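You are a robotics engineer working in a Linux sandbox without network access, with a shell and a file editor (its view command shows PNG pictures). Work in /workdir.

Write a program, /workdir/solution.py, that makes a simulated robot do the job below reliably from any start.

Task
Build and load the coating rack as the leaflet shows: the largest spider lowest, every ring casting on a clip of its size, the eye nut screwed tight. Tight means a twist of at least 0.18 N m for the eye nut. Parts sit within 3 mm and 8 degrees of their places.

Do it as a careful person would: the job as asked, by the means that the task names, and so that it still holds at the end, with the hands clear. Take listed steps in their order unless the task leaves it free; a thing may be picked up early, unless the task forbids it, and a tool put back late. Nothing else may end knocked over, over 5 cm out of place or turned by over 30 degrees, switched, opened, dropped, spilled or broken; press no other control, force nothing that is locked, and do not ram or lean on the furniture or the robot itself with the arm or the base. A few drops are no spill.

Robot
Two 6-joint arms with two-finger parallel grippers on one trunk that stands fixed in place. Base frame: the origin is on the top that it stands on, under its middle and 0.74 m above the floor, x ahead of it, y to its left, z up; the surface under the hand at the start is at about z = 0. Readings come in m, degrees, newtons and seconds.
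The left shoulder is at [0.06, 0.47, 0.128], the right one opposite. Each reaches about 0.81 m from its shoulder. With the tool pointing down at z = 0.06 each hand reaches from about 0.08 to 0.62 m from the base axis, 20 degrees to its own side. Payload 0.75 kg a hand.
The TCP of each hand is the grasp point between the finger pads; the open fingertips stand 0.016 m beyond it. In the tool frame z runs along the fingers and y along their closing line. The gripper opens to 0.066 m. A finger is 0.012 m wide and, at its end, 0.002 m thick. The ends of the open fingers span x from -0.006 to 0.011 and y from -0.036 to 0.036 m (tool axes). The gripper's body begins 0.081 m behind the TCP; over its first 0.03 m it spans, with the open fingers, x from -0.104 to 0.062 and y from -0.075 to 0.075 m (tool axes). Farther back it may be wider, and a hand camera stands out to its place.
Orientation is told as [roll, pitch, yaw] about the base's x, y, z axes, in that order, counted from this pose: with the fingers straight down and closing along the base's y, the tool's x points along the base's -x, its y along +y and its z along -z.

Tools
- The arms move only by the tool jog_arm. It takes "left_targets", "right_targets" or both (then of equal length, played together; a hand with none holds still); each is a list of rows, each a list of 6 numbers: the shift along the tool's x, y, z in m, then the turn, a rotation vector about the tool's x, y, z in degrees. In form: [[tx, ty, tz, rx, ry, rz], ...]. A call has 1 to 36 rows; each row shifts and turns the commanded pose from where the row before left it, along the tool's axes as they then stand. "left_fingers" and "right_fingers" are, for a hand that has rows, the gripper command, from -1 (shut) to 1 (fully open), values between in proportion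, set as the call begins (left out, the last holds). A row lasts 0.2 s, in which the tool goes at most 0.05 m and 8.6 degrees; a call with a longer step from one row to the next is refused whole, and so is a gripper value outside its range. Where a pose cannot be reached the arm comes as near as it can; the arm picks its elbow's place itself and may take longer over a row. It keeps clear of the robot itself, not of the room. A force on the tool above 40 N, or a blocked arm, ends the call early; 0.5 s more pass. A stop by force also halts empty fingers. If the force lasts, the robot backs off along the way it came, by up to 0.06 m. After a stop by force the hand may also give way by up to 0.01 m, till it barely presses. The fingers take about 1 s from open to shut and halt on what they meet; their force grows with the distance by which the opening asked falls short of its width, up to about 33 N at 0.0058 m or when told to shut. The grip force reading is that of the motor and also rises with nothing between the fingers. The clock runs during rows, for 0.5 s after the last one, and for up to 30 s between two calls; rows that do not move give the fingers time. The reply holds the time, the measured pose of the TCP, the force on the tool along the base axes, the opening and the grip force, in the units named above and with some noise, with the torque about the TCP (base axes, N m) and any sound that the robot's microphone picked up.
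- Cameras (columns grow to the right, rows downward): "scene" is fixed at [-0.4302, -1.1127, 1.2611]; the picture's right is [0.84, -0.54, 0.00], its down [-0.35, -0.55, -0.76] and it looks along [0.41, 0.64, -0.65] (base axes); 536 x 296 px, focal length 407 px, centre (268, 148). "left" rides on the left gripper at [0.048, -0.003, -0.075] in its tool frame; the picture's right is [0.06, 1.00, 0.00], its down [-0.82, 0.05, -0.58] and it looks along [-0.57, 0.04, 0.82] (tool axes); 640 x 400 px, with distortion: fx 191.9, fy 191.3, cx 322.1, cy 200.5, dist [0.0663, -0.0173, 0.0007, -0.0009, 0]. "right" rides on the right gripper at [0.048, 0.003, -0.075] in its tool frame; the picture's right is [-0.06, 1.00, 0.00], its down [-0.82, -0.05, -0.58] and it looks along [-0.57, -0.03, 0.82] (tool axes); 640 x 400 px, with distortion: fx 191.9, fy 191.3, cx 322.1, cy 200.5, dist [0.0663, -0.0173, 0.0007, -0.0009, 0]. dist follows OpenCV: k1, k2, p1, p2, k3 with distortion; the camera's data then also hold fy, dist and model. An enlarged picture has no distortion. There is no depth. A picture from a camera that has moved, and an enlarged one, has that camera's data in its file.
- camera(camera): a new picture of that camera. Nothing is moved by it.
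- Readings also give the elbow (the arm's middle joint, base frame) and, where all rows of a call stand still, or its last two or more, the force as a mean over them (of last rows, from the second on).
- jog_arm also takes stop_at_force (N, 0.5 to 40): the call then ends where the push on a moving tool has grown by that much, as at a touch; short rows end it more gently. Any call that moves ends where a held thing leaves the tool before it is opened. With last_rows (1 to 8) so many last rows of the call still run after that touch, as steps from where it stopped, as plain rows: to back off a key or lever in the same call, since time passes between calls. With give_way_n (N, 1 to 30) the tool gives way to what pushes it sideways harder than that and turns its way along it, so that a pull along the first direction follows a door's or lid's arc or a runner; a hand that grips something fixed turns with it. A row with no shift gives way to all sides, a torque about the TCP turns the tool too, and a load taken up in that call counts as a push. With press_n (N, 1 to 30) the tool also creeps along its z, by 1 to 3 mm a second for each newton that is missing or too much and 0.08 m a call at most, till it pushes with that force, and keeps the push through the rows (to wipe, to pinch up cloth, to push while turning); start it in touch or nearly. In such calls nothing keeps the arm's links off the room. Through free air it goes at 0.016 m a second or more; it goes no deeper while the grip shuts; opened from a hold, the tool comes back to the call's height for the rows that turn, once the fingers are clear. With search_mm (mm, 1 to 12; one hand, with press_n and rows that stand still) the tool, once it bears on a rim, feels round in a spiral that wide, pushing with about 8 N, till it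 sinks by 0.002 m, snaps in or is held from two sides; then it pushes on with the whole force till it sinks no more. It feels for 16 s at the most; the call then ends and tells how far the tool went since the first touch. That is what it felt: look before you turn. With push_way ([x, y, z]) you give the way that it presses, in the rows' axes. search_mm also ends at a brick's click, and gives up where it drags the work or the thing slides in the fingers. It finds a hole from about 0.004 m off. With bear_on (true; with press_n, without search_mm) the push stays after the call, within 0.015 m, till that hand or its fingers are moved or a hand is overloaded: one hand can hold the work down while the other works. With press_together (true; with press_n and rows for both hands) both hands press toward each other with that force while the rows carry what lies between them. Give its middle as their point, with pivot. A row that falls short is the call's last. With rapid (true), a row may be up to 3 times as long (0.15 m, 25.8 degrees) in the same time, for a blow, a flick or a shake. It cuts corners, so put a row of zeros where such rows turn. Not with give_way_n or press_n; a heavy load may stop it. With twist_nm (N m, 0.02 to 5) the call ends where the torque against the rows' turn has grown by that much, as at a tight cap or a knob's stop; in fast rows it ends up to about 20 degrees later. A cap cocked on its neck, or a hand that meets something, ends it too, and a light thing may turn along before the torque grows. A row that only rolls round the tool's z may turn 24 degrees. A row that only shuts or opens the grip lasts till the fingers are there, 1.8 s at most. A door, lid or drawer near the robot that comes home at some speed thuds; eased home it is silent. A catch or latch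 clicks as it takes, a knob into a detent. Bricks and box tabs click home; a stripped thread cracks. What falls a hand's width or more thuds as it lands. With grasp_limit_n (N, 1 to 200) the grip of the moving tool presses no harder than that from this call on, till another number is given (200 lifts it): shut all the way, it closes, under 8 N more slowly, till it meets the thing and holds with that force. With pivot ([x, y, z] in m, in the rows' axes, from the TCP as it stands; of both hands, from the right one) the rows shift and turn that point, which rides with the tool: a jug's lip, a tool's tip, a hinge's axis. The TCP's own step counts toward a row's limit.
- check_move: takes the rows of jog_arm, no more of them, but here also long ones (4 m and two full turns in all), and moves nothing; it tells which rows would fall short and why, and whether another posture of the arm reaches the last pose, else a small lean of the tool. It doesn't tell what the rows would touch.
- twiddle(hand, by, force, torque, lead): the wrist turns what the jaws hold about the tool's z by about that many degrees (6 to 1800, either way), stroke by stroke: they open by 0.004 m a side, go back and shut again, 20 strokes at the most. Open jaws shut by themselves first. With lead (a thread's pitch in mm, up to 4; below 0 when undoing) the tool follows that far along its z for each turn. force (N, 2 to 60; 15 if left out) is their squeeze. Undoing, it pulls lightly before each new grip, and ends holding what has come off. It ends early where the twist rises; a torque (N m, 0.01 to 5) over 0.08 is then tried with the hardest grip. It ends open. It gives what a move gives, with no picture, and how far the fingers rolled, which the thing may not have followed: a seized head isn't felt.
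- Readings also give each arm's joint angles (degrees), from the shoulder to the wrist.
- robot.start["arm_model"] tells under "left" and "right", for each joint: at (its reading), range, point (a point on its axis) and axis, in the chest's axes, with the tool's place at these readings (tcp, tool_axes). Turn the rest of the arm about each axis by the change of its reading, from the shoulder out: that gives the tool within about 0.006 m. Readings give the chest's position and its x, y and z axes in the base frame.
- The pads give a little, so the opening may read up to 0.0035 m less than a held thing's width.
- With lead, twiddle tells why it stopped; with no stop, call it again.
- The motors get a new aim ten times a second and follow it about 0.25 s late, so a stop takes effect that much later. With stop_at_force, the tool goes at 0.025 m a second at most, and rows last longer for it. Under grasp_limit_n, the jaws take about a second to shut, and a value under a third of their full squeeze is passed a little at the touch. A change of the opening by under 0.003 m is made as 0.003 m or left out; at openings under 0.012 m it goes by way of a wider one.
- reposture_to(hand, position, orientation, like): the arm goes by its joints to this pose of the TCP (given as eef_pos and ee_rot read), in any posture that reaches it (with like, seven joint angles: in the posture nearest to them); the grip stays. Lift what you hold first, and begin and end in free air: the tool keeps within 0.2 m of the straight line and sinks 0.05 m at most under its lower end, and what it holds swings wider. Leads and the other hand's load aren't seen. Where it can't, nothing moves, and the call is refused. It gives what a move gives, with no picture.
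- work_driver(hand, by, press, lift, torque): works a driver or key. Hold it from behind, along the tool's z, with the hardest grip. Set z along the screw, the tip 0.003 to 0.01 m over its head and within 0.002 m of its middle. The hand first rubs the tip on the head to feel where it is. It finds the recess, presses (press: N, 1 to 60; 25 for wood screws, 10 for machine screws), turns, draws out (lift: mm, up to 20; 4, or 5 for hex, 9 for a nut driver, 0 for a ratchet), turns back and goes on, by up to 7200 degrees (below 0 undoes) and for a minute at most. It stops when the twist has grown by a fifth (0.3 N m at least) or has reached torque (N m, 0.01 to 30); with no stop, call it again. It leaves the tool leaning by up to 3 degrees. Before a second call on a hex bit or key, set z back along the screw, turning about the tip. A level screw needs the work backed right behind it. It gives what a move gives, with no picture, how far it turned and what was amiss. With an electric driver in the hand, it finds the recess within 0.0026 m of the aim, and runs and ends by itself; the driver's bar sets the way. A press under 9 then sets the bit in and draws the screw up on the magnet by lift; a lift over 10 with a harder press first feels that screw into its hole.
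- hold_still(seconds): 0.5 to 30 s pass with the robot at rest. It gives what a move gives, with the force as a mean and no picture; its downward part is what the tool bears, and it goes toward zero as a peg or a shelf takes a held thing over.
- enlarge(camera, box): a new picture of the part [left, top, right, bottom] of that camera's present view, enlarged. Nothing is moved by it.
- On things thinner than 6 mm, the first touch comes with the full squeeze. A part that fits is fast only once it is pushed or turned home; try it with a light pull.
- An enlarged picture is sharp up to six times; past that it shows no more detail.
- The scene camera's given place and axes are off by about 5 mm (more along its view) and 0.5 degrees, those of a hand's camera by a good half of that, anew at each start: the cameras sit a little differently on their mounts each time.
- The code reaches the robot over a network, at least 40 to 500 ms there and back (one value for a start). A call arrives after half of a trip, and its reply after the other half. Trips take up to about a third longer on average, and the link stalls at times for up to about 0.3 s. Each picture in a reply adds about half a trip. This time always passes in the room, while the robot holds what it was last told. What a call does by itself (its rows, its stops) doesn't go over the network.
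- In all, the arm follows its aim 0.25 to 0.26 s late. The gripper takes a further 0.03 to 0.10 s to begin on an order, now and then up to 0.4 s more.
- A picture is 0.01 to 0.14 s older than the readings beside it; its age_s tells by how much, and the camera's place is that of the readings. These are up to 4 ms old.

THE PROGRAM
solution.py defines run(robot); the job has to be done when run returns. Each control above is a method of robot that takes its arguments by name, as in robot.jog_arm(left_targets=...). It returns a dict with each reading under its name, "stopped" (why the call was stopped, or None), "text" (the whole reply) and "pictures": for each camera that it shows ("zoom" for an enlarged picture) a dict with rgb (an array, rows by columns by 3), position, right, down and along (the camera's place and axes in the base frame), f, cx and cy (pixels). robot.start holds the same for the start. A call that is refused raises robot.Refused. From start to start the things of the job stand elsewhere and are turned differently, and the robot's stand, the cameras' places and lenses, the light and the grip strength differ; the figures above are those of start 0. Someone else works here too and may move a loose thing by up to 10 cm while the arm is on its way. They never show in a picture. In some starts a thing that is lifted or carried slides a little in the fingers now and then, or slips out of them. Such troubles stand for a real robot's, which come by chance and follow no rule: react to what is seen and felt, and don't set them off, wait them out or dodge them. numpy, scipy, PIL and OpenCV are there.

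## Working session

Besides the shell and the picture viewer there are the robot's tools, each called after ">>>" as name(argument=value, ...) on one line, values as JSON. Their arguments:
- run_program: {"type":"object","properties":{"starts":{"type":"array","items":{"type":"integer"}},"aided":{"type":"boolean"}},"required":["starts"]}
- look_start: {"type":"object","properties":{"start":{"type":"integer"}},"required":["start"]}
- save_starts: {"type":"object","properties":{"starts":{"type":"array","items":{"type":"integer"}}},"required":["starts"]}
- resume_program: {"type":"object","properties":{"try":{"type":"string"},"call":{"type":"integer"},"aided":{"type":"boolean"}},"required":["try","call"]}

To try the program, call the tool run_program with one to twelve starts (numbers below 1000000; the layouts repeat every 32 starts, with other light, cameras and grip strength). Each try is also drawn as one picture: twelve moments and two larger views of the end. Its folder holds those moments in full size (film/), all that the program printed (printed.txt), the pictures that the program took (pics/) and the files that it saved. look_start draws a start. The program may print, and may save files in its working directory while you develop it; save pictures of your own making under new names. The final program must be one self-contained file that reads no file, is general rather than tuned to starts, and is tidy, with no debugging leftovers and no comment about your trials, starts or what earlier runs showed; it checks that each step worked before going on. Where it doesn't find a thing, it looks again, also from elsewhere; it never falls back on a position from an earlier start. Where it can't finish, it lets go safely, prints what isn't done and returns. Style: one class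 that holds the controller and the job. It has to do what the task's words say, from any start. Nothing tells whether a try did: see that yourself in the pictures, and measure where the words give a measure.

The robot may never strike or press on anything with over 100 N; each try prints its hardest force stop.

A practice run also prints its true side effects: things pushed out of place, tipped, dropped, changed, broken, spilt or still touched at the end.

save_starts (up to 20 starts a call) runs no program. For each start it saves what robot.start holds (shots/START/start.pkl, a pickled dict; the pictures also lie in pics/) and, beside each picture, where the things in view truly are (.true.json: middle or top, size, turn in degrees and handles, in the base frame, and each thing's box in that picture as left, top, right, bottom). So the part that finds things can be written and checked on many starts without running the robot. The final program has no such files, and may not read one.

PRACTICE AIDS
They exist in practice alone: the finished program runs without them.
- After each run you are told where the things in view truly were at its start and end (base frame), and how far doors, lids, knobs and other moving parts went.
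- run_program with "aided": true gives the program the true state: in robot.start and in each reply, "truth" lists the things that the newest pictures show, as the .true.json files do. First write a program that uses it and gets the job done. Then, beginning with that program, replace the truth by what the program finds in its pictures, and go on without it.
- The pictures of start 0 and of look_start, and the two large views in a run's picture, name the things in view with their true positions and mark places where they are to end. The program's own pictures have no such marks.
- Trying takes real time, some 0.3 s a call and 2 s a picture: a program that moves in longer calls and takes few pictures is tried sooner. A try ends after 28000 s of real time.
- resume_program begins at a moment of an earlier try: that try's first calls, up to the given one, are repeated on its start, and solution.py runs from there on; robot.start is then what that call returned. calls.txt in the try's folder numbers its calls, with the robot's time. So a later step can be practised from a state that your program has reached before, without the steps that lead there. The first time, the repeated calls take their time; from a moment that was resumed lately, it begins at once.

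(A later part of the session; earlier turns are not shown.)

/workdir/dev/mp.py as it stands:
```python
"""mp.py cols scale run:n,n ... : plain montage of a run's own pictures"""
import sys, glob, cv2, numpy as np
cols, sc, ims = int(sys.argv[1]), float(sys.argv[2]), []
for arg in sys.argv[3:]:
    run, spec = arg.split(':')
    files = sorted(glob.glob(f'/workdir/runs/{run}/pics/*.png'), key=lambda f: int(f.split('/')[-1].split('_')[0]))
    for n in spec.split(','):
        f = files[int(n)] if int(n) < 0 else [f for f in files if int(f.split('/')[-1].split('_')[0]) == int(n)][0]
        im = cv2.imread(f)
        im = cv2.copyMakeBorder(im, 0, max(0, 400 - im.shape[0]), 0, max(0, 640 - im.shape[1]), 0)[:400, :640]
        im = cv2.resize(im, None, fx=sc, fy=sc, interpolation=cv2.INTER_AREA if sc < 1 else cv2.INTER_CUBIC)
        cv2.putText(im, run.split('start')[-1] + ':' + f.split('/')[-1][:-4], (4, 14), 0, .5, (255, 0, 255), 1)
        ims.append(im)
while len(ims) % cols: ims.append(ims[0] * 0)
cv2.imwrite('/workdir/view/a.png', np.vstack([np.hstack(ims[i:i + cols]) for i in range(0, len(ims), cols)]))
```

View /workdir/view/a.png

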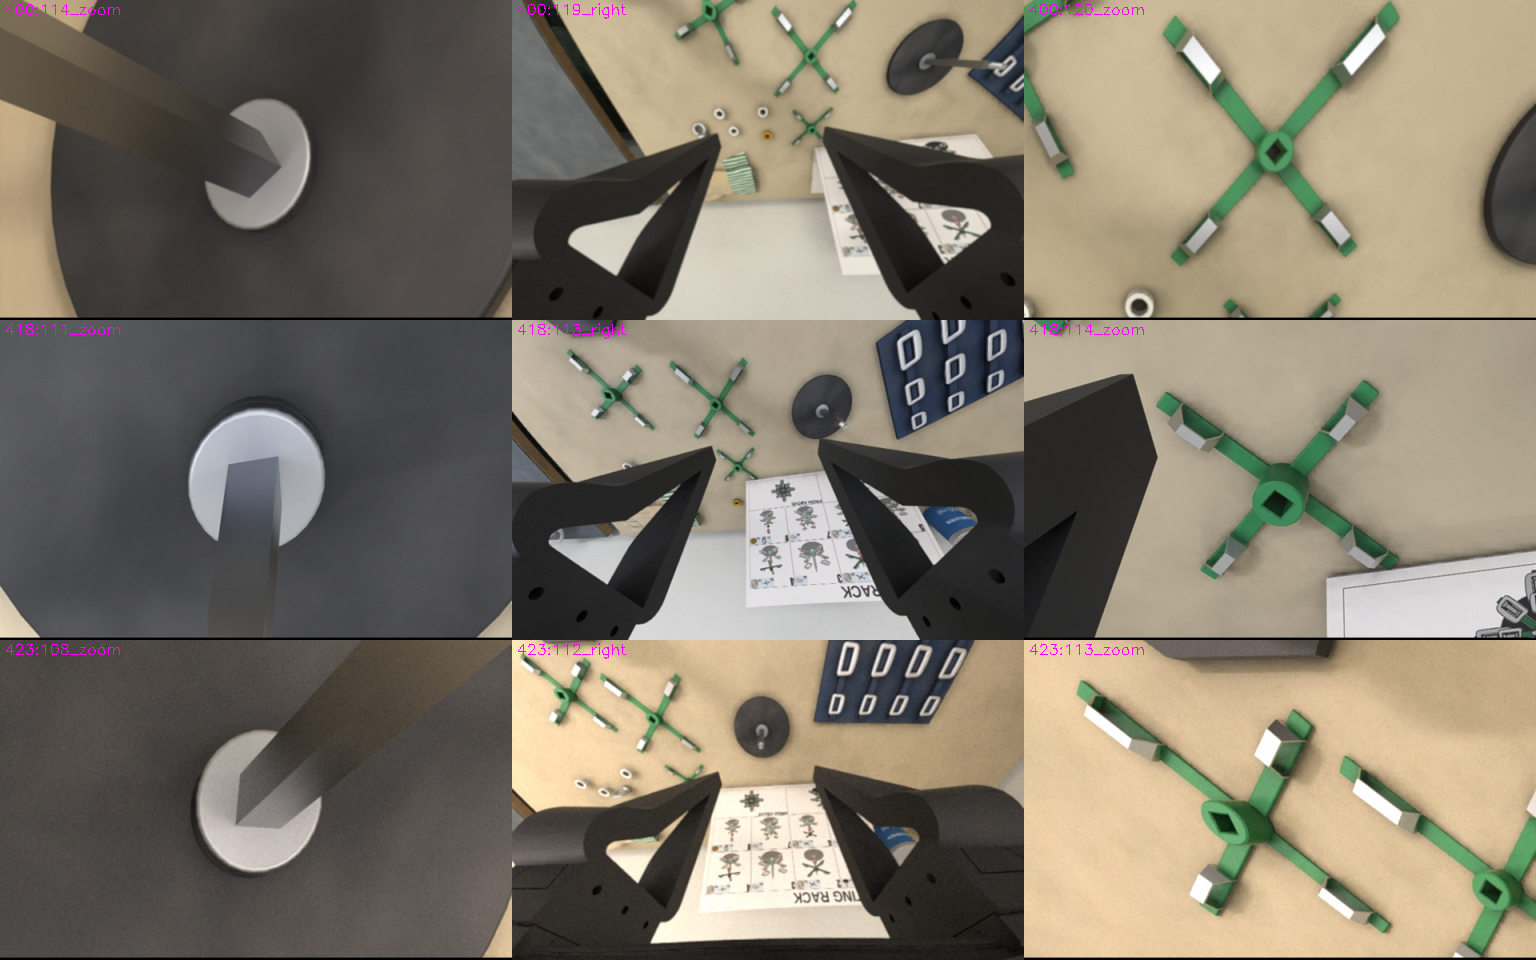

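```bash
cd /workdir/dev; python - <<'E' > /tmp/spec
import glob,os
for run,n0 in (('069_start400',709),('070_start418',575),('070_start423',336),('069_start404',647)):
    fs=sorted(int(os.path.basename(f).split('_')[0]) for f in glob.glob(f'/workdir/runs/{run}/pics/*.png'))
    k=fs.index(n0)
    print(f'{run}:'+','.join(str(fs[j]) for j in (k-1,k,k+1)),end=' ')
E
python mp.py 3 0.8 $(cat /tmp/spec)
```

```text
(no output)
```

View /workdir/view/a.png

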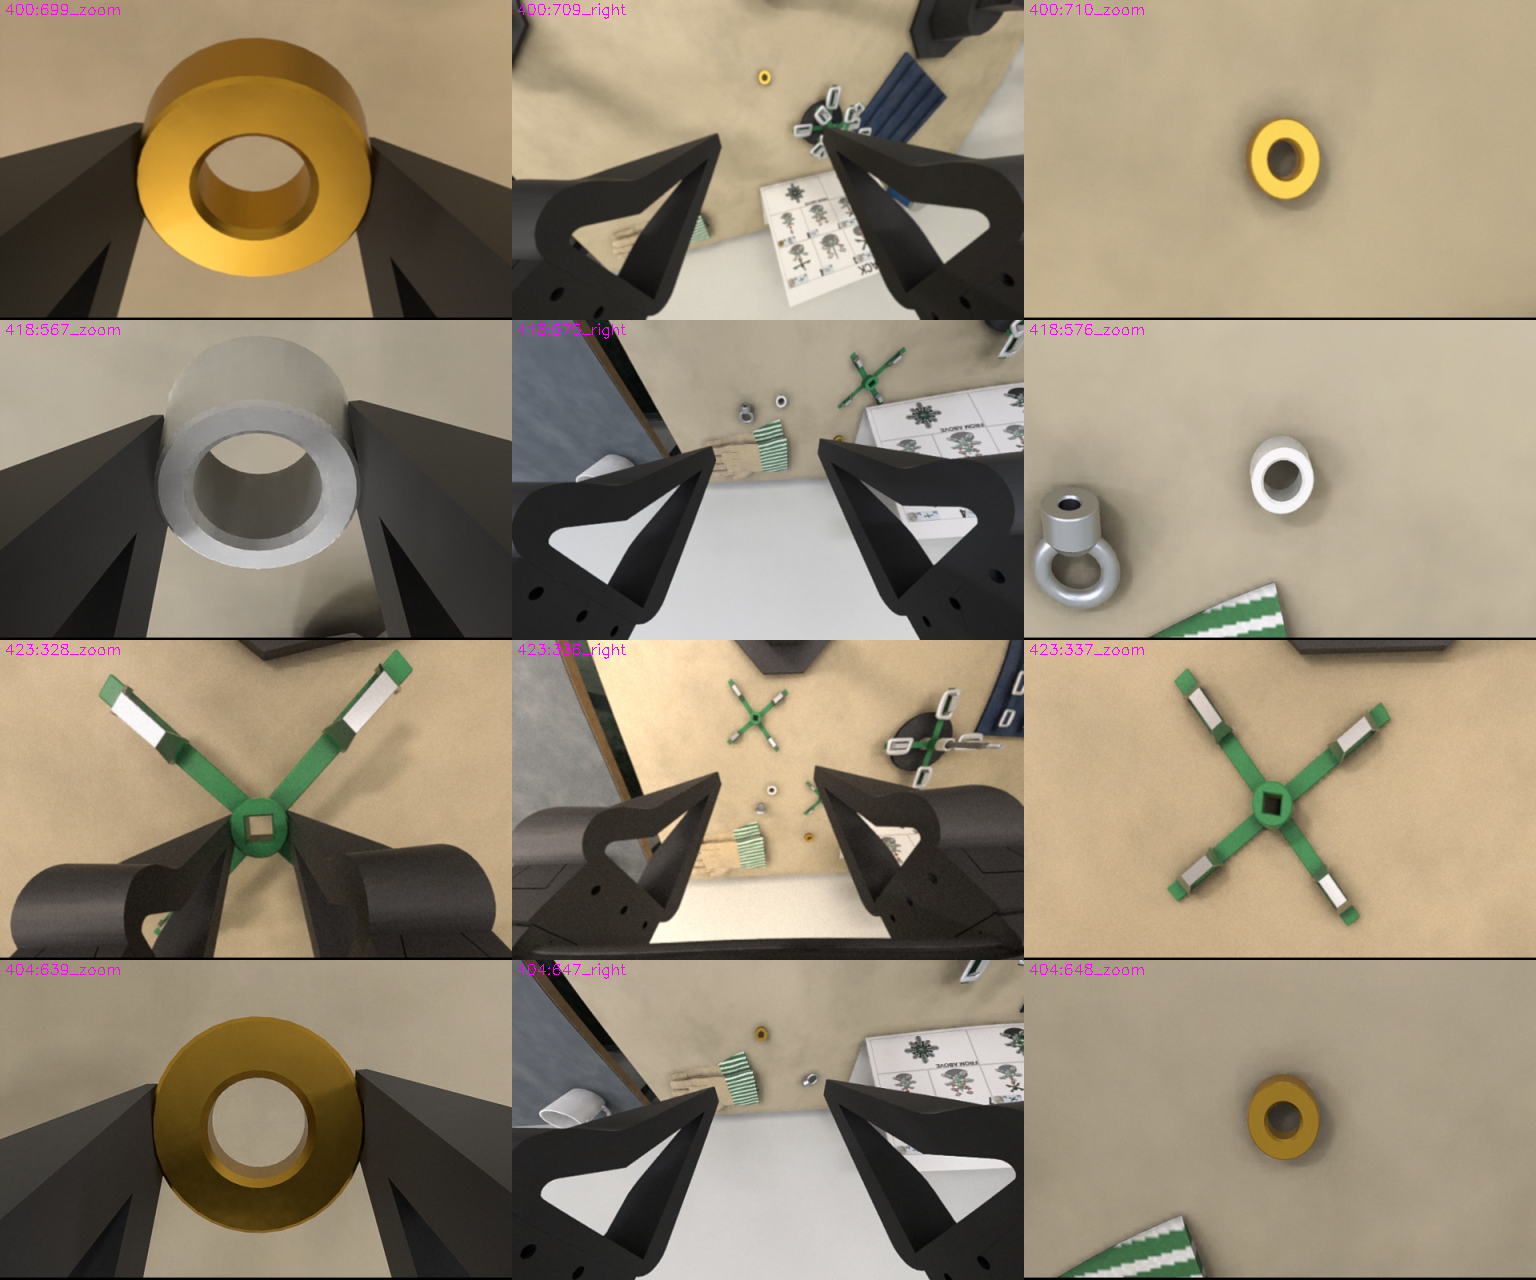

